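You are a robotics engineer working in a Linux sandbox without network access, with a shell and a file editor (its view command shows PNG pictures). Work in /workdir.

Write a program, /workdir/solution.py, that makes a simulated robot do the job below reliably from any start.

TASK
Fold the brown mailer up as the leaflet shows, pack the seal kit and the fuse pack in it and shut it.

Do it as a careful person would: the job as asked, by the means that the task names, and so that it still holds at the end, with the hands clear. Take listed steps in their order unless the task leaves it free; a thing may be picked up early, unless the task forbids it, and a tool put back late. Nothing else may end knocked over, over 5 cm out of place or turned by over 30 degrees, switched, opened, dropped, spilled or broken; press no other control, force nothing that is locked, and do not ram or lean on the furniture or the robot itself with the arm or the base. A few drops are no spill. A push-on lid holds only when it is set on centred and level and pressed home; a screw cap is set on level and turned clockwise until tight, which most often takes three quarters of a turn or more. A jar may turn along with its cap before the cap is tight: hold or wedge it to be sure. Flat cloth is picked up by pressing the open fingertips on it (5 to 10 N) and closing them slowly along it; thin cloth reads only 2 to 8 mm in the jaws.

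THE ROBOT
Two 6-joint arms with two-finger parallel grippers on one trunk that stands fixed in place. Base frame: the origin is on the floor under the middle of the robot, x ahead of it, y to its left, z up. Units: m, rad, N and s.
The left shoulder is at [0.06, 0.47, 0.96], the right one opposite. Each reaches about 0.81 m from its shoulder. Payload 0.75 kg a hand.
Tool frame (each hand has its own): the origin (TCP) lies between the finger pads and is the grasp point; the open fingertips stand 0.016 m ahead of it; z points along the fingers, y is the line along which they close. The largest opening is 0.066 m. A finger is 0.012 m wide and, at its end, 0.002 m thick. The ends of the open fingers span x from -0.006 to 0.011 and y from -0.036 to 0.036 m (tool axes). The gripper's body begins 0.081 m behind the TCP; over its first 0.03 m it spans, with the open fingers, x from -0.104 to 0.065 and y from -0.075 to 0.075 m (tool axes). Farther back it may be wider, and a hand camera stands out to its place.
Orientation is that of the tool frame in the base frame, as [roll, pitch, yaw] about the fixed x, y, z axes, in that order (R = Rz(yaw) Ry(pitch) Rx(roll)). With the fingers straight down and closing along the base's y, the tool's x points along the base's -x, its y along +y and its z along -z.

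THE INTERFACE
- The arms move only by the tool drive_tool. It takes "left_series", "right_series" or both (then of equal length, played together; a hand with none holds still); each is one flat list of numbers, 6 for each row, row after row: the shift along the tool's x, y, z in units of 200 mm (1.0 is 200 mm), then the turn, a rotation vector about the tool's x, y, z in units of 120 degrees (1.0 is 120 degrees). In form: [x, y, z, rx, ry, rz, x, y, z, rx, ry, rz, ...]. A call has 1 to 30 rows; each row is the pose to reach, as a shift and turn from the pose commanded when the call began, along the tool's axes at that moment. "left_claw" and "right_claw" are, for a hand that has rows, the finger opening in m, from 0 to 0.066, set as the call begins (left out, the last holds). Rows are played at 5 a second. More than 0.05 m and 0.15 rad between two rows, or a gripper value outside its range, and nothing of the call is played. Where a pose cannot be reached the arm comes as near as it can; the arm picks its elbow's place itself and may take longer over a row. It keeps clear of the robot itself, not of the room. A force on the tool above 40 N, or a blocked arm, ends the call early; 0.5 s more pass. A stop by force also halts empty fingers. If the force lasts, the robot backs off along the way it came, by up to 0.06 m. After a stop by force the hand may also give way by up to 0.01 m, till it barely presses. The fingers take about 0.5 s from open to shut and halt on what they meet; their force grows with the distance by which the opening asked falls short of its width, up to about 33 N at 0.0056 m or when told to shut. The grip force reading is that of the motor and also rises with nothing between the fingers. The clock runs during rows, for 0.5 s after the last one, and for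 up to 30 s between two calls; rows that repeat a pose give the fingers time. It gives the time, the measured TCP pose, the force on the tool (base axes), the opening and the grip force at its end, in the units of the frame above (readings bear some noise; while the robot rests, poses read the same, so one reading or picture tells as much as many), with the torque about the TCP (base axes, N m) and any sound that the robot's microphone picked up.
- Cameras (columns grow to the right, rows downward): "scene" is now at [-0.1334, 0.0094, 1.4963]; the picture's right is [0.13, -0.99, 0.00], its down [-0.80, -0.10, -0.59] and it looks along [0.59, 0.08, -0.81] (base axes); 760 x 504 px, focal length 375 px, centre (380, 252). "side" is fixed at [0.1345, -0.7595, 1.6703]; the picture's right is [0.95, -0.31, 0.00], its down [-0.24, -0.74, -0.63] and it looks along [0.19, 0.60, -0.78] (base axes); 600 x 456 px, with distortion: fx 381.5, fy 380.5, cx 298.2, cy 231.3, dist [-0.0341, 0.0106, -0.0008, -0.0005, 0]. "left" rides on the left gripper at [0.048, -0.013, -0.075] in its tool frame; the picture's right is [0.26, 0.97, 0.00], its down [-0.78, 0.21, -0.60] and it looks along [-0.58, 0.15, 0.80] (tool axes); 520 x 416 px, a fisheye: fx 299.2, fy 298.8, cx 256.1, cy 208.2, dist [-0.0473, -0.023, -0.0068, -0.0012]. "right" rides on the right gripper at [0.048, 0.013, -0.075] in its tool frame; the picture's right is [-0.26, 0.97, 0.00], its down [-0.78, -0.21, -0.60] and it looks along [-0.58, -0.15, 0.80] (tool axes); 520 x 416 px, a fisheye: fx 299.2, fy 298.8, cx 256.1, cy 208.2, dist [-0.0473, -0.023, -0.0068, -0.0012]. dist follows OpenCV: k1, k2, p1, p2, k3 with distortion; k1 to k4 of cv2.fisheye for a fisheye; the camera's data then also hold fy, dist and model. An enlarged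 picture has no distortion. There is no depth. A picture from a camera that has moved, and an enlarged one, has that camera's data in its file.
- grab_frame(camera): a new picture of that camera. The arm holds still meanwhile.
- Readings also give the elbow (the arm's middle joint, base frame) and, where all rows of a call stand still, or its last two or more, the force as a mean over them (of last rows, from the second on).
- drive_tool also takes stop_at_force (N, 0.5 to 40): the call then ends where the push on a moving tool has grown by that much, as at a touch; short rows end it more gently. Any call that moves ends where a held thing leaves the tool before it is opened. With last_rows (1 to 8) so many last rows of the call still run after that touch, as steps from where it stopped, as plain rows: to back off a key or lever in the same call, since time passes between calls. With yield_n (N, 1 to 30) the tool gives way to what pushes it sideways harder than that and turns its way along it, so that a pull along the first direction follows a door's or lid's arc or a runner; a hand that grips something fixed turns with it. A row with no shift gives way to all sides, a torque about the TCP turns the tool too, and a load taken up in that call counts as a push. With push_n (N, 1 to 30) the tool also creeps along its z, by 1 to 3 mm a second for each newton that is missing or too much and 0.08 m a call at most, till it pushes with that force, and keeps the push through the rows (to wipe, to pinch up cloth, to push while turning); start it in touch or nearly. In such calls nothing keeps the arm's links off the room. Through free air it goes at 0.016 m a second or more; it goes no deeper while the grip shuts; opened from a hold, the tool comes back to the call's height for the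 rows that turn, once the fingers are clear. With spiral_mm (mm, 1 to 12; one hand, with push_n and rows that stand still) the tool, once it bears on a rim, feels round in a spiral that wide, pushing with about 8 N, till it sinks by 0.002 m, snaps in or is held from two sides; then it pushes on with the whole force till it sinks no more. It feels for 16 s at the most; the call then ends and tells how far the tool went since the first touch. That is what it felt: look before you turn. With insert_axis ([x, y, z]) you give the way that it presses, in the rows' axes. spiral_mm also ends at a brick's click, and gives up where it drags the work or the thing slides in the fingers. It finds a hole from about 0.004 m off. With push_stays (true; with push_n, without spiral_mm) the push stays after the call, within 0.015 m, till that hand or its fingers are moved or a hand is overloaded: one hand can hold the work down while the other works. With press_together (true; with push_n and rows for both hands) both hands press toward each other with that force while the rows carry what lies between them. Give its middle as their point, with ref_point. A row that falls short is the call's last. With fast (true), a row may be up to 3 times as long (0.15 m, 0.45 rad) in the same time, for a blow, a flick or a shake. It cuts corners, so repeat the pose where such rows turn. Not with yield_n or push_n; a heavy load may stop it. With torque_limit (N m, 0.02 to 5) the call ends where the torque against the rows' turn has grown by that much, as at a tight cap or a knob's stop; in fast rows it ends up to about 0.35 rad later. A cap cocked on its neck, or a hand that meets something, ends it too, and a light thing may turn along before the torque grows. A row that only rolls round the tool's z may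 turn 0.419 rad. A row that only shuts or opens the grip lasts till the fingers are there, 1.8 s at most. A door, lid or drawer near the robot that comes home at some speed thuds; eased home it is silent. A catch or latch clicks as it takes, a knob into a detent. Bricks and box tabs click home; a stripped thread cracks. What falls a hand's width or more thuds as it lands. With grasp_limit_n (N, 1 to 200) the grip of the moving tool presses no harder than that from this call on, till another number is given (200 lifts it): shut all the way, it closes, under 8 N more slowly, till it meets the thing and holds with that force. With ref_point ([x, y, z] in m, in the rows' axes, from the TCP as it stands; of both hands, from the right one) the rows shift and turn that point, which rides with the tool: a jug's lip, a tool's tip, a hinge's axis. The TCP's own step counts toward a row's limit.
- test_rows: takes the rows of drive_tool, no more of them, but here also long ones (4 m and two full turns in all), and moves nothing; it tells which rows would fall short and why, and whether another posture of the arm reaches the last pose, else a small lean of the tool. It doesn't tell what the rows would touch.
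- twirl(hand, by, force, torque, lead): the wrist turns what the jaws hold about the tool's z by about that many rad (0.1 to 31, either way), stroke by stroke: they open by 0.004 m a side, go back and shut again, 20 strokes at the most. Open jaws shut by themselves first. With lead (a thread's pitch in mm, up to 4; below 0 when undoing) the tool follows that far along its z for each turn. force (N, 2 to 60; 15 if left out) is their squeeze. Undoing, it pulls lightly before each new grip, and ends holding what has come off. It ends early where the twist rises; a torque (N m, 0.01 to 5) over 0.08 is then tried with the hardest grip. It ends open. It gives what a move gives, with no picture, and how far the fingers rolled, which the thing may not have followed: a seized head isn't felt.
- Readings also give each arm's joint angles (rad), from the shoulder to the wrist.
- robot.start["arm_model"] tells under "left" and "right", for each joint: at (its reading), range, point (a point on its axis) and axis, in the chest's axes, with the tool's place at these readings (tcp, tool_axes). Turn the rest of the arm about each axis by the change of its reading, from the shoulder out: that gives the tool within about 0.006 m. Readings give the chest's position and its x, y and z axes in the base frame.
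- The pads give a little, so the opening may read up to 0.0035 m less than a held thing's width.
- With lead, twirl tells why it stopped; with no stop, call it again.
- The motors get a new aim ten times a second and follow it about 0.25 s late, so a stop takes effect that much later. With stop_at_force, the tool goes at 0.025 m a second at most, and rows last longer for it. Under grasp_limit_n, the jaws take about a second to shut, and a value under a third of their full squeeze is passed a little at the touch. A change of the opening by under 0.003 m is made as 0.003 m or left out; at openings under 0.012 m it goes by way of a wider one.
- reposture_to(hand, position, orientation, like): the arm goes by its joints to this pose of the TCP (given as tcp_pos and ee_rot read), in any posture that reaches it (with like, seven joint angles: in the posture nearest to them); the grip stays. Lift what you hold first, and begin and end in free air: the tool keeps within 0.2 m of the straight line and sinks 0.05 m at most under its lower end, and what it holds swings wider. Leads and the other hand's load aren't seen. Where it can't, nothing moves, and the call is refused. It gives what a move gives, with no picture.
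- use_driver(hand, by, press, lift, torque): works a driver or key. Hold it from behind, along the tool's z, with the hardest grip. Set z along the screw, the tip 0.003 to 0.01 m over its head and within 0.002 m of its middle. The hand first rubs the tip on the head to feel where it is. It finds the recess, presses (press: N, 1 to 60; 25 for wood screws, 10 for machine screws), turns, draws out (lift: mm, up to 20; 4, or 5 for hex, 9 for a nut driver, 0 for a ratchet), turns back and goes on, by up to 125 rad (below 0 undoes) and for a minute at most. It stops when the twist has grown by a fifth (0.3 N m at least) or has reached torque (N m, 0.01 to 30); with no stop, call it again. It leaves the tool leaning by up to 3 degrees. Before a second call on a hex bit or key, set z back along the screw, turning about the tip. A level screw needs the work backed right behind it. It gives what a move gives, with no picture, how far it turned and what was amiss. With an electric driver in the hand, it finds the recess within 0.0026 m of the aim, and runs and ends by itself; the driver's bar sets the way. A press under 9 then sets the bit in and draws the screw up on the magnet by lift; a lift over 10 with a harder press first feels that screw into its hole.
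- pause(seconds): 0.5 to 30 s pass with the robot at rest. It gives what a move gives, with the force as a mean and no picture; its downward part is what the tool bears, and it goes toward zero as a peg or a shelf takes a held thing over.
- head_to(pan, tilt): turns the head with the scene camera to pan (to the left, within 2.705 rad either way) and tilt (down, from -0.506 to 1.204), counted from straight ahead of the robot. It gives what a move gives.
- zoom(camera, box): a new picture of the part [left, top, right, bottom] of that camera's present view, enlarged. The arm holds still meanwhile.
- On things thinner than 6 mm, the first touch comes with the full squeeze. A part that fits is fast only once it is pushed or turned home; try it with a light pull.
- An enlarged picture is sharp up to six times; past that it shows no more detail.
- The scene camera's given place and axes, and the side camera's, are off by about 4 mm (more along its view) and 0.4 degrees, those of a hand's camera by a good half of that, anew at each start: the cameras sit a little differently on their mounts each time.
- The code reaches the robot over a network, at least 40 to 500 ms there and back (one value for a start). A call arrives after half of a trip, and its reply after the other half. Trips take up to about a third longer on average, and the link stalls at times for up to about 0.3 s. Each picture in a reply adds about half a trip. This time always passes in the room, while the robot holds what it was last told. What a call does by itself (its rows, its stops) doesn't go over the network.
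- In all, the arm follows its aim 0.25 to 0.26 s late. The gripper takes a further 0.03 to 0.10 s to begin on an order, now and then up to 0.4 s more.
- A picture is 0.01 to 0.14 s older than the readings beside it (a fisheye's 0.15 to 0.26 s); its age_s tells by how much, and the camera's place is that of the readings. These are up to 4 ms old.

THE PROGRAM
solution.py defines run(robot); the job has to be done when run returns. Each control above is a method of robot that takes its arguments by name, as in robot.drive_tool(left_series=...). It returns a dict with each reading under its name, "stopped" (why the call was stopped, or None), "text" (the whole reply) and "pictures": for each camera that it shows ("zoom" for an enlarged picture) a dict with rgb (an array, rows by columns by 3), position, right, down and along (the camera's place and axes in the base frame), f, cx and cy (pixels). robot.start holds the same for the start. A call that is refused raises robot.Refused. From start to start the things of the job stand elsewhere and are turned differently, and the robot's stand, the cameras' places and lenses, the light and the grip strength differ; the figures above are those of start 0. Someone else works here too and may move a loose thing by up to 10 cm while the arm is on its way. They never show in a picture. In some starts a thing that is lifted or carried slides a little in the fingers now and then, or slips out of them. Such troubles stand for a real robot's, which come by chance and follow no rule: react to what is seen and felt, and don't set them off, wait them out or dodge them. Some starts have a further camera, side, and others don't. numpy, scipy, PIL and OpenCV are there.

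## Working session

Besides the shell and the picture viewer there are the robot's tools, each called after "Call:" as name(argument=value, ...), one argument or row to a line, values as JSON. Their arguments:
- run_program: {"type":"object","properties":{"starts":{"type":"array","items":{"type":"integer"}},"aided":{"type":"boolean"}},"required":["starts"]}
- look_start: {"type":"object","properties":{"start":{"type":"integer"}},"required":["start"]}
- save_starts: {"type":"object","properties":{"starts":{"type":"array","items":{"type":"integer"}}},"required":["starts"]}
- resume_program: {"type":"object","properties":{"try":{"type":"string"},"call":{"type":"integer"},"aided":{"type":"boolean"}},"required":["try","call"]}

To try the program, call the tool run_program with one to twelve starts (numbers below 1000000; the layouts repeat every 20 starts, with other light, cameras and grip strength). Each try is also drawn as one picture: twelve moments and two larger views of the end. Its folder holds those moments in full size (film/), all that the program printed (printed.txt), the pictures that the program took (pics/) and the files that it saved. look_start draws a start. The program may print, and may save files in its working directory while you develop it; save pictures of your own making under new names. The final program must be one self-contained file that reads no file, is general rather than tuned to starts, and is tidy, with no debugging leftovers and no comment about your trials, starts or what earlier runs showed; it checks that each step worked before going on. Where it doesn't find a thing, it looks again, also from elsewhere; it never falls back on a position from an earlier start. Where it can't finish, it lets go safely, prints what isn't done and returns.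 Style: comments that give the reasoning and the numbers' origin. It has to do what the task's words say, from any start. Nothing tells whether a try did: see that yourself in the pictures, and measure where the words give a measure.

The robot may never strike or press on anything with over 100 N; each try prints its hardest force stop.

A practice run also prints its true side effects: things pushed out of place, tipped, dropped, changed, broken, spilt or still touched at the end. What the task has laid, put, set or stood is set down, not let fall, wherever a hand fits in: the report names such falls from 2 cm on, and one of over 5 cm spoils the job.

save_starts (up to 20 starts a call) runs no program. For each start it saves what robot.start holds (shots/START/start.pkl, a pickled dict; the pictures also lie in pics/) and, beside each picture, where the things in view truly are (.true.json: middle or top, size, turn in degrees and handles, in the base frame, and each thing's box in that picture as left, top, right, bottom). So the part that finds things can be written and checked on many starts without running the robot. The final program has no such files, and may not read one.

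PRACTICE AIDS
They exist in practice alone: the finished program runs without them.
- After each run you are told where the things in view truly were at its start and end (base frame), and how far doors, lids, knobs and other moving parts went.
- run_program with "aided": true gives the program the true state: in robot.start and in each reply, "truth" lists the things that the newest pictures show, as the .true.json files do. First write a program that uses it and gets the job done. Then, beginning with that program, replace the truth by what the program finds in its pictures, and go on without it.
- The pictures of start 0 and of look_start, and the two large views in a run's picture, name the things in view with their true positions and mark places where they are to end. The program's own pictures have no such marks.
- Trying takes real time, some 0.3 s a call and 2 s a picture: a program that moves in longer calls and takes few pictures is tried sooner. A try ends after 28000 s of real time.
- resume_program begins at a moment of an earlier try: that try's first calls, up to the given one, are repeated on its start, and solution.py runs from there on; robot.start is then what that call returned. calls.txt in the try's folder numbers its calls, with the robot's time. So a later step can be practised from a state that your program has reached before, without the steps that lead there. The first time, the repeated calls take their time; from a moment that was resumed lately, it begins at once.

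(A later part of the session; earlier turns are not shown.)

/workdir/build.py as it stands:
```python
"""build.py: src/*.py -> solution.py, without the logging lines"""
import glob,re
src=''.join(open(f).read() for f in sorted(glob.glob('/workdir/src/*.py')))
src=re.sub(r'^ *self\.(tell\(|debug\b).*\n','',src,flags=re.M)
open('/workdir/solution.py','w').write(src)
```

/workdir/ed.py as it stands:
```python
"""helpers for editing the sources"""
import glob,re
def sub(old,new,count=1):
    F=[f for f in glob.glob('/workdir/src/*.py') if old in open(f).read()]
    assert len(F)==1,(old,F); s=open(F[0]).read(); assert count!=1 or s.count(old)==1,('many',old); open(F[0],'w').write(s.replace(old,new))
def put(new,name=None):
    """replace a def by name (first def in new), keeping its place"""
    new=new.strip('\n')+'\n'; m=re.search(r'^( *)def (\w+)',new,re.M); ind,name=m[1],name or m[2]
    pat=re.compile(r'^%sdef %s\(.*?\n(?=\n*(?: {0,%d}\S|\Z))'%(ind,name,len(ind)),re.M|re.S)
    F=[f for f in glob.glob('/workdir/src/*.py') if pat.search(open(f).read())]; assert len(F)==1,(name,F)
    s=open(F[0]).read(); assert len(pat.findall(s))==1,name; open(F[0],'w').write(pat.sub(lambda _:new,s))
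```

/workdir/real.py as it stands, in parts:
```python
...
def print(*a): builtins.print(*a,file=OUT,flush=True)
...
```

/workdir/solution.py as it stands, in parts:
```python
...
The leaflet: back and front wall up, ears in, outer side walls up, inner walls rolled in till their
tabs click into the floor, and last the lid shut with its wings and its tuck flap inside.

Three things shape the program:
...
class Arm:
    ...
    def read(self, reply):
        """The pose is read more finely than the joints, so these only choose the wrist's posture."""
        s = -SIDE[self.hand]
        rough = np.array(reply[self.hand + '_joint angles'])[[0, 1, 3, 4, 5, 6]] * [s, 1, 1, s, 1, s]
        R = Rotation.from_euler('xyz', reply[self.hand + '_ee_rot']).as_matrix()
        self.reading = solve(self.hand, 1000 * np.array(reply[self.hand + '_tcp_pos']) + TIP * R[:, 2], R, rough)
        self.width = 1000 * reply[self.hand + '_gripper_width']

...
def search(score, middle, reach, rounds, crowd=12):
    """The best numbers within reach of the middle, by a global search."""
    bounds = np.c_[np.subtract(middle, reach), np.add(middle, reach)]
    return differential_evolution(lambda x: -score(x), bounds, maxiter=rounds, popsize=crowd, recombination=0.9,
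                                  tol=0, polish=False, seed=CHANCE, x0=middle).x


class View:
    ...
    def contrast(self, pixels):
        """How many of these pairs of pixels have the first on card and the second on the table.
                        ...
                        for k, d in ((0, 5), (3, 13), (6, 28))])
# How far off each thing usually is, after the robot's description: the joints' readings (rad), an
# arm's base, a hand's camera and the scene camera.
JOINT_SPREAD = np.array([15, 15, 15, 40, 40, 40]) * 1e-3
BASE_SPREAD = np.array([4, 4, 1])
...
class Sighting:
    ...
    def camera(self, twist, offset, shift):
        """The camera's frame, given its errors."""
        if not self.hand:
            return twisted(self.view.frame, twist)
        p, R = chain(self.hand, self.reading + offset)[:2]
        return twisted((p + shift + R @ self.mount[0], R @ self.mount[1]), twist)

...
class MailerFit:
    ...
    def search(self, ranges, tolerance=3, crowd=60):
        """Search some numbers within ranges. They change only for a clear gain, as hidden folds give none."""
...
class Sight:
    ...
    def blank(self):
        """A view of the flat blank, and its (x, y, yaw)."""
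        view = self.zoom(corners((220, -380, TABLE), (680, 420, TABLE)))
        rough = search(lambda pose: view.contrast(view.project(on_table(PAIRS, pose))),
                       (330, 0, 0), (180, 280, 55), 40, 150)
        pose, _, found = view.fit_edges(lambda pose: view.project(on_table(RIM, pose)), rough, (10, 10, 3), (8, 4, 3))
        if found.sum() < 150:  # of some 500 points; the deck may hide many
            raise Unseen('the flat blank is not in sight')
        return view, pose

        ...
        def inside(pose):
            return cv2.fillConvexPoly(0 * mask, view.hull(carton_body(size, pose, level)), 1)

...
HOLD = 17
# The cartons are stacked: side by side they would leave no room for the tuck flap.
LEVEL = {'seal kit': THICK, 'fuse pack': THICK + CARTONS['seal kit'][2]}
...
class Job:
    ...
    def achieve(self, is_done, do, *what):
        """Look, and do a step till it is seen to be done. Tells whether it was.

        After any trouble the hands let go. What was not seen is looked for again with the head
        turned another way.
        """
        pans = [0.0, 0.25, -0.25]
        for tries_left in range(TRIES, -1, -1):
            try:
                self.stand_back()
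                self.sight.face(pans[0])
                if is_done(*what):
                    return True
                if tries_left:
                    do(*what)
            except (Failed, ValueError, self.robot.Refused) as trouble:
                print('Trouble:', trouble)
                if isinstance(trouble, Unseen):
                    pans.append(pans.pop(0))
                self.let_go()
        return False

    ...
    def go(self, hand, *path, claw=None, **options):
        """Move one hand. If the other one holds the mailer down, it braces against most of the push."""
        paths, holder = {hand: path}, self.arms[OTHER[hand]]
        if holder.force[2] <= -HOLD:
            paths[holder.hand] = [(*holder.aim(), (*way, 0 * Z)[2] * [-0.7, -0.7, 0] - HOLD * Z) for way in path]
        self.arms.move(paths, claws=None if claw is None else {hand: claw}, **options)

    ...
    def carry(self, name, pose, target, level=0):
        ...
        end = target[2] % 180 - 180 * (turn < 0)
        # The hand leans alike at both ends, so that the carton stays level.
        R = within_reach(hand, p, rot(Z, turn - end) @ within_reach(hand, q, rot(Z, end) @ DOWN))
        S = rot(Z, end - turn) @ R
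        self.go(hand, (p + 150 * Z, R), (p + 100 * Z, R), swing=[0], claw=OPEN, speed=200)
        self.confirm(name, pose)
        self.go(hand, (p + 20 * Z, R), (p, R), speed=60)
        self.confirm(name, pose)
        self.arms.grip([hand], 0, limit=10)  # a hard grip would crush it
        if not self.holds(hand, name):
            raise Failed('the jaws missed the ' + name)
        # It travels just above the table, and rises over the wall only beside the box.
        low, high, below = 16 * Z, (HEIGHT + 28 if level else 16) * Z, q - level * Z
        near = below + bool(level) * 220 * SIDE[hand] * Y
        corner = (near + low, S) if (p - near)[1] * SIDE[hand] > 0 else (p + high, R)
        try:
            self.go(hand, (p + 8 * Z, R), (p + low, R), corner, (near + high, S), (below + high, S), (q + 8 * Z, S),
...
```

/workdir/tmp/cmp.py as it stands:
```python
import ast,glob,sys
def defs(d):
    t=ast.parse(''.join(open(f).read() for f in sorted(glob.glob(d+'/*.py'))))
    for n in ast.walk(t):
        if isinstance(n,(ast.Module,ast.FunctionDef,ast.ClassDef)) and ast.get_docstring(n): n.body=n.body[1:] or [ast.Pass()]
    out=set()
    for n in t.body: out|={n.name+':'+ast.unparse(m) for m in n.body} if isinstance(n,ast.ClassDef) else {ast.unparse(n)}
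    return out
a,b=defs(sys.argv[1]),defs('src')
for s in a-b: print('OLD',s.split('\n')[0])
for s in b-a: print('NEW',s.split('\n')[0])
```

View /workdir/tmp/a.png

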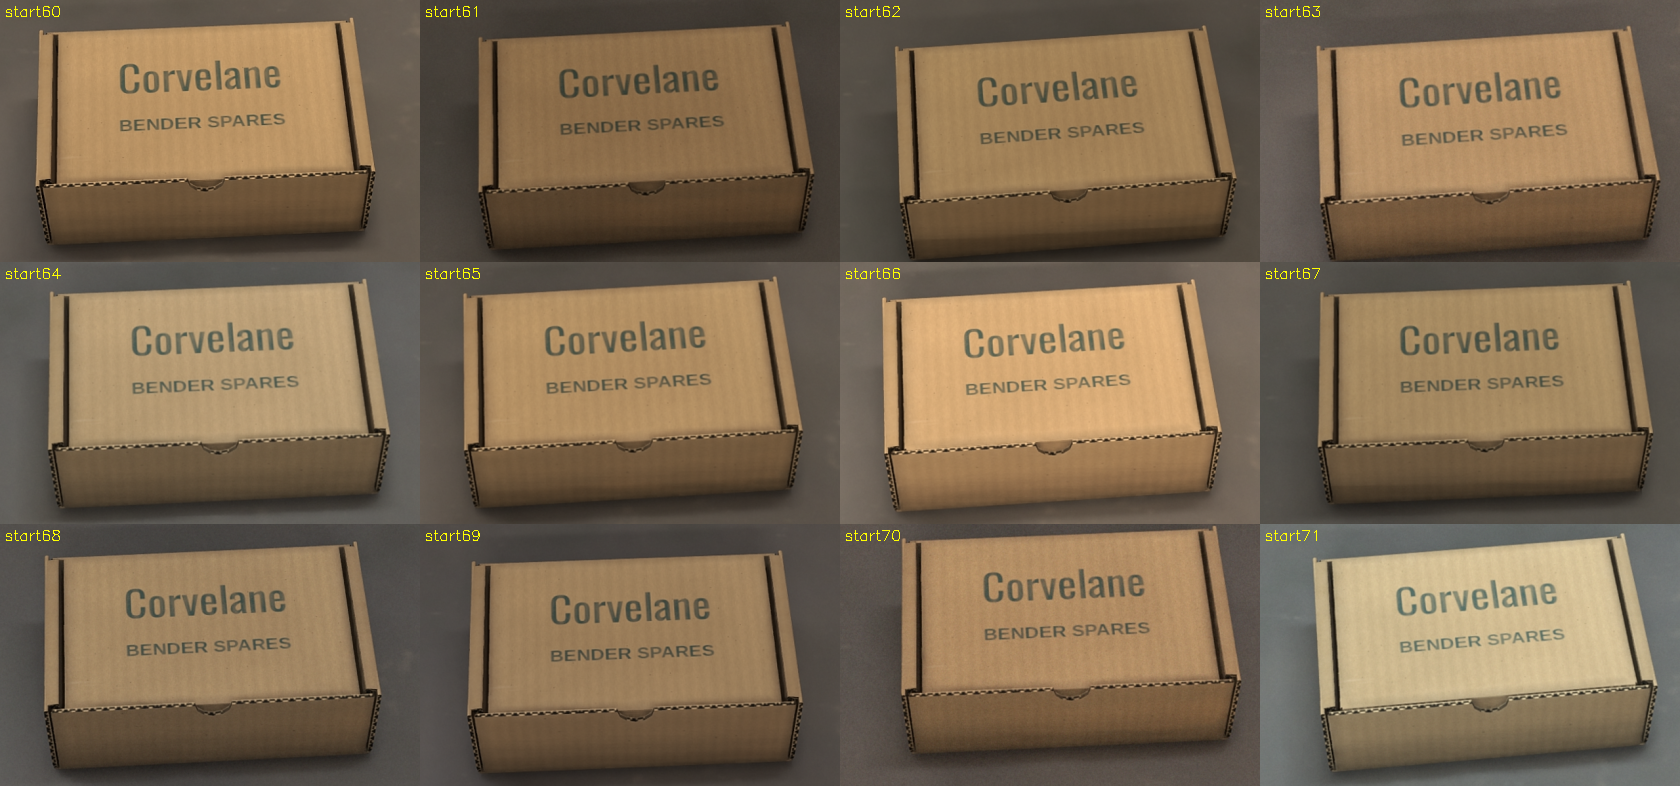

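View /workdir/runs/093_start68/film.png

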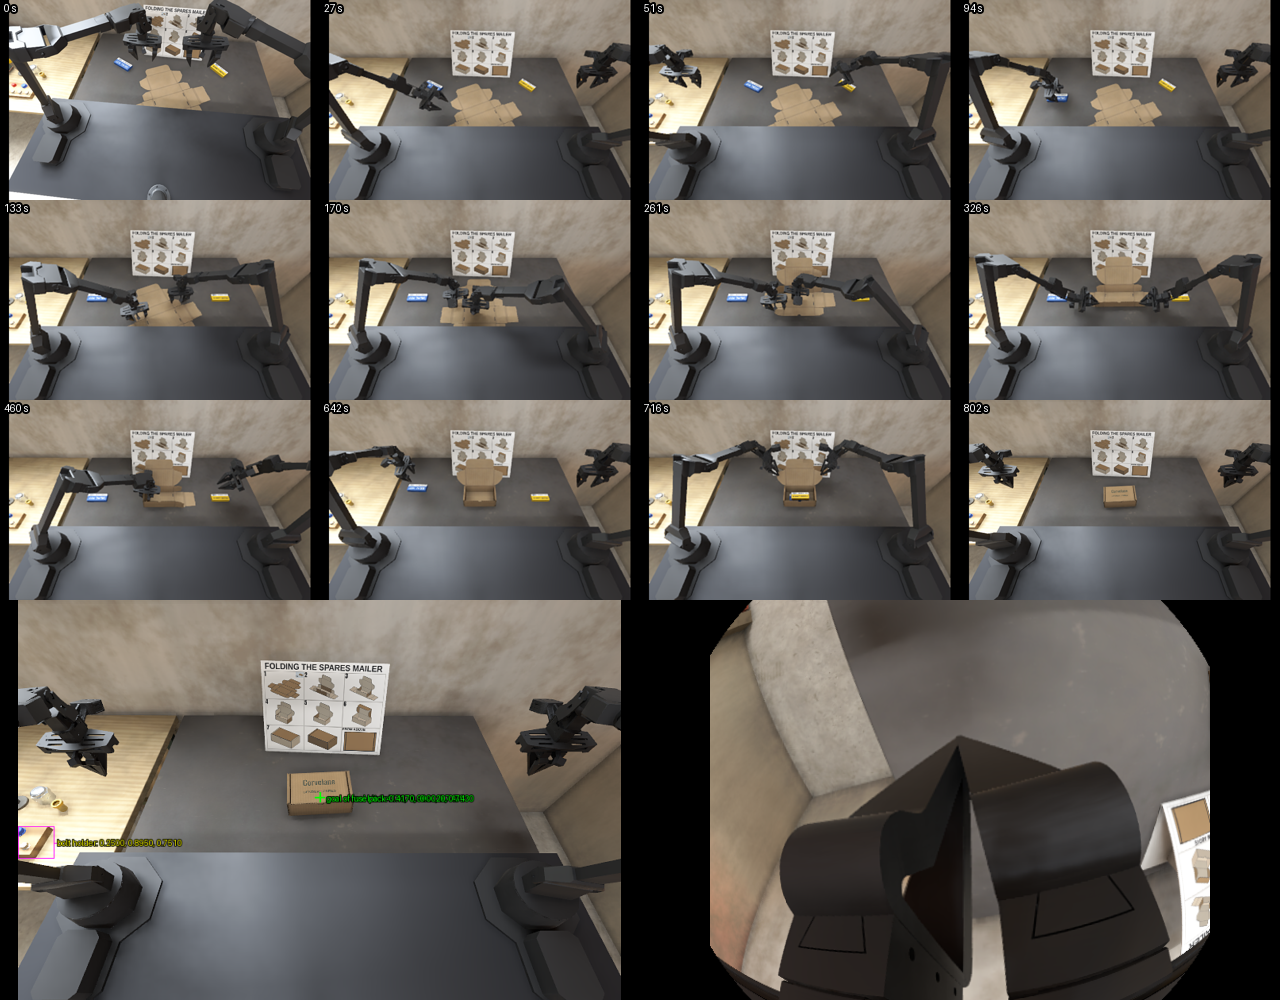

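```bash
cd /workdir && cat > tmp/e.py <<'EOF'
from ed import *
sub("""# How far off each thing usually is, after the robot's description: the joints' readings (rad), an
# arm's base, a hand's camera and the scene camera.
""","""# How far off each thing usually is. The joints' readings (rad) and an arm's base make up the hand's
# stated error of some millimetres and 2 to 6 degrees; the cameras' mounts are as stated.
""")
sub("# a hard grip would crush it","# a hard grip spoils a light carton")
sub("# The cartons are stacked: side by side they would leave no room for the tuck flap.",
    "# The cartons are stacked: side by side they would leave the fingers and the tuck flap too little room.")
sub("""        rough = search(lambda pose: view.contrast(""","""        # It may lie anywhere between the arms, with its lid pointing more or less away from the robot.
        rough = search(lambda pose: view.contrast(""")
sub("""        After any trouble the hands let go. What was not seen is looked for again with the head
        turned another way.""","""        After any trouble, such as a fit that has no data (ValueError), the hands let go. What was
        not seen is looked for again with the head turned another way.""")
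sub("""tabs click into the floor, and last the lid shut with its wings and its tuck flap inside.
""","""tabs click into the floor, and last the lid shut with its wings and its tuck flap inside. Ears and
side walls are done one side at a time, since only the locked tabs keep them up.
""")
EOF
PYTHONPATH=. python tmp/e.py && python tmp/cmp.py bak/src_093; python build.py; awk 'length>120{print FNR": "$0}' solution.py
python - <<'EOF'
import ast,re,collections
s=open('/workdir/solution.py').read(); t=ast.parse(s)
used=collections.Counter([n.id for n in ast.walk(t) if isinstance(n,ast.Name) and isinstance(n.ctx,ast.Load)]+[n.attr for n in ast.walk(t) if isinstance(n,ast.Attribute) and isinstance(n.ctx,ast.Load)])
names={n.name for n in ast.walk(t) if isinstance(n,(ast.FunctionDef,ast.ClassDef))}|{n.id for n in ast.walk(t) if isinstance(n,ast.Name)}|{a.asname or a.name for n in ast.walk(t) if isinstance(n,(ast.Import,ast.ImportFrom)) for a in n.names}|{n.attr for n in ast.walk(t) if isinstance(n,ast.Attribute)}
print('unused',[n for n in names if not used[n]])
for f in ast.walk(t):
    if isinstance(f,ast.FunctionDef):
        L={n.id for n in ast.walk(f) if isinstance(n,ast.Name) and isinstance(n.ctx,ast.Load)}
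        u=[a for a in [a.arg for a in f.args.args]+[n.id for n in ast.walk(f) if isinstance(n,ast.Name)] if a not in L and a not in('self','_')]
        if u: print(f.name,u)
print(re.findall(r'.*(?:open\(|imread|imwrite|pickle|truth|\bstarts\b|earlier|\bruns\b|print\().*',s))
EOF
```

```text
unused ['__getitem__', 'run', '__init__', '_']
['        """For eight directions, each pixel\'s distance from the nearest edge that runs about that way."""', "                print('Trouble:', trouble)", "    print('Not done: ' + '; '.join(step[0] for step in left) if left else 'The mailer is folded, packed and shut.')"]
```

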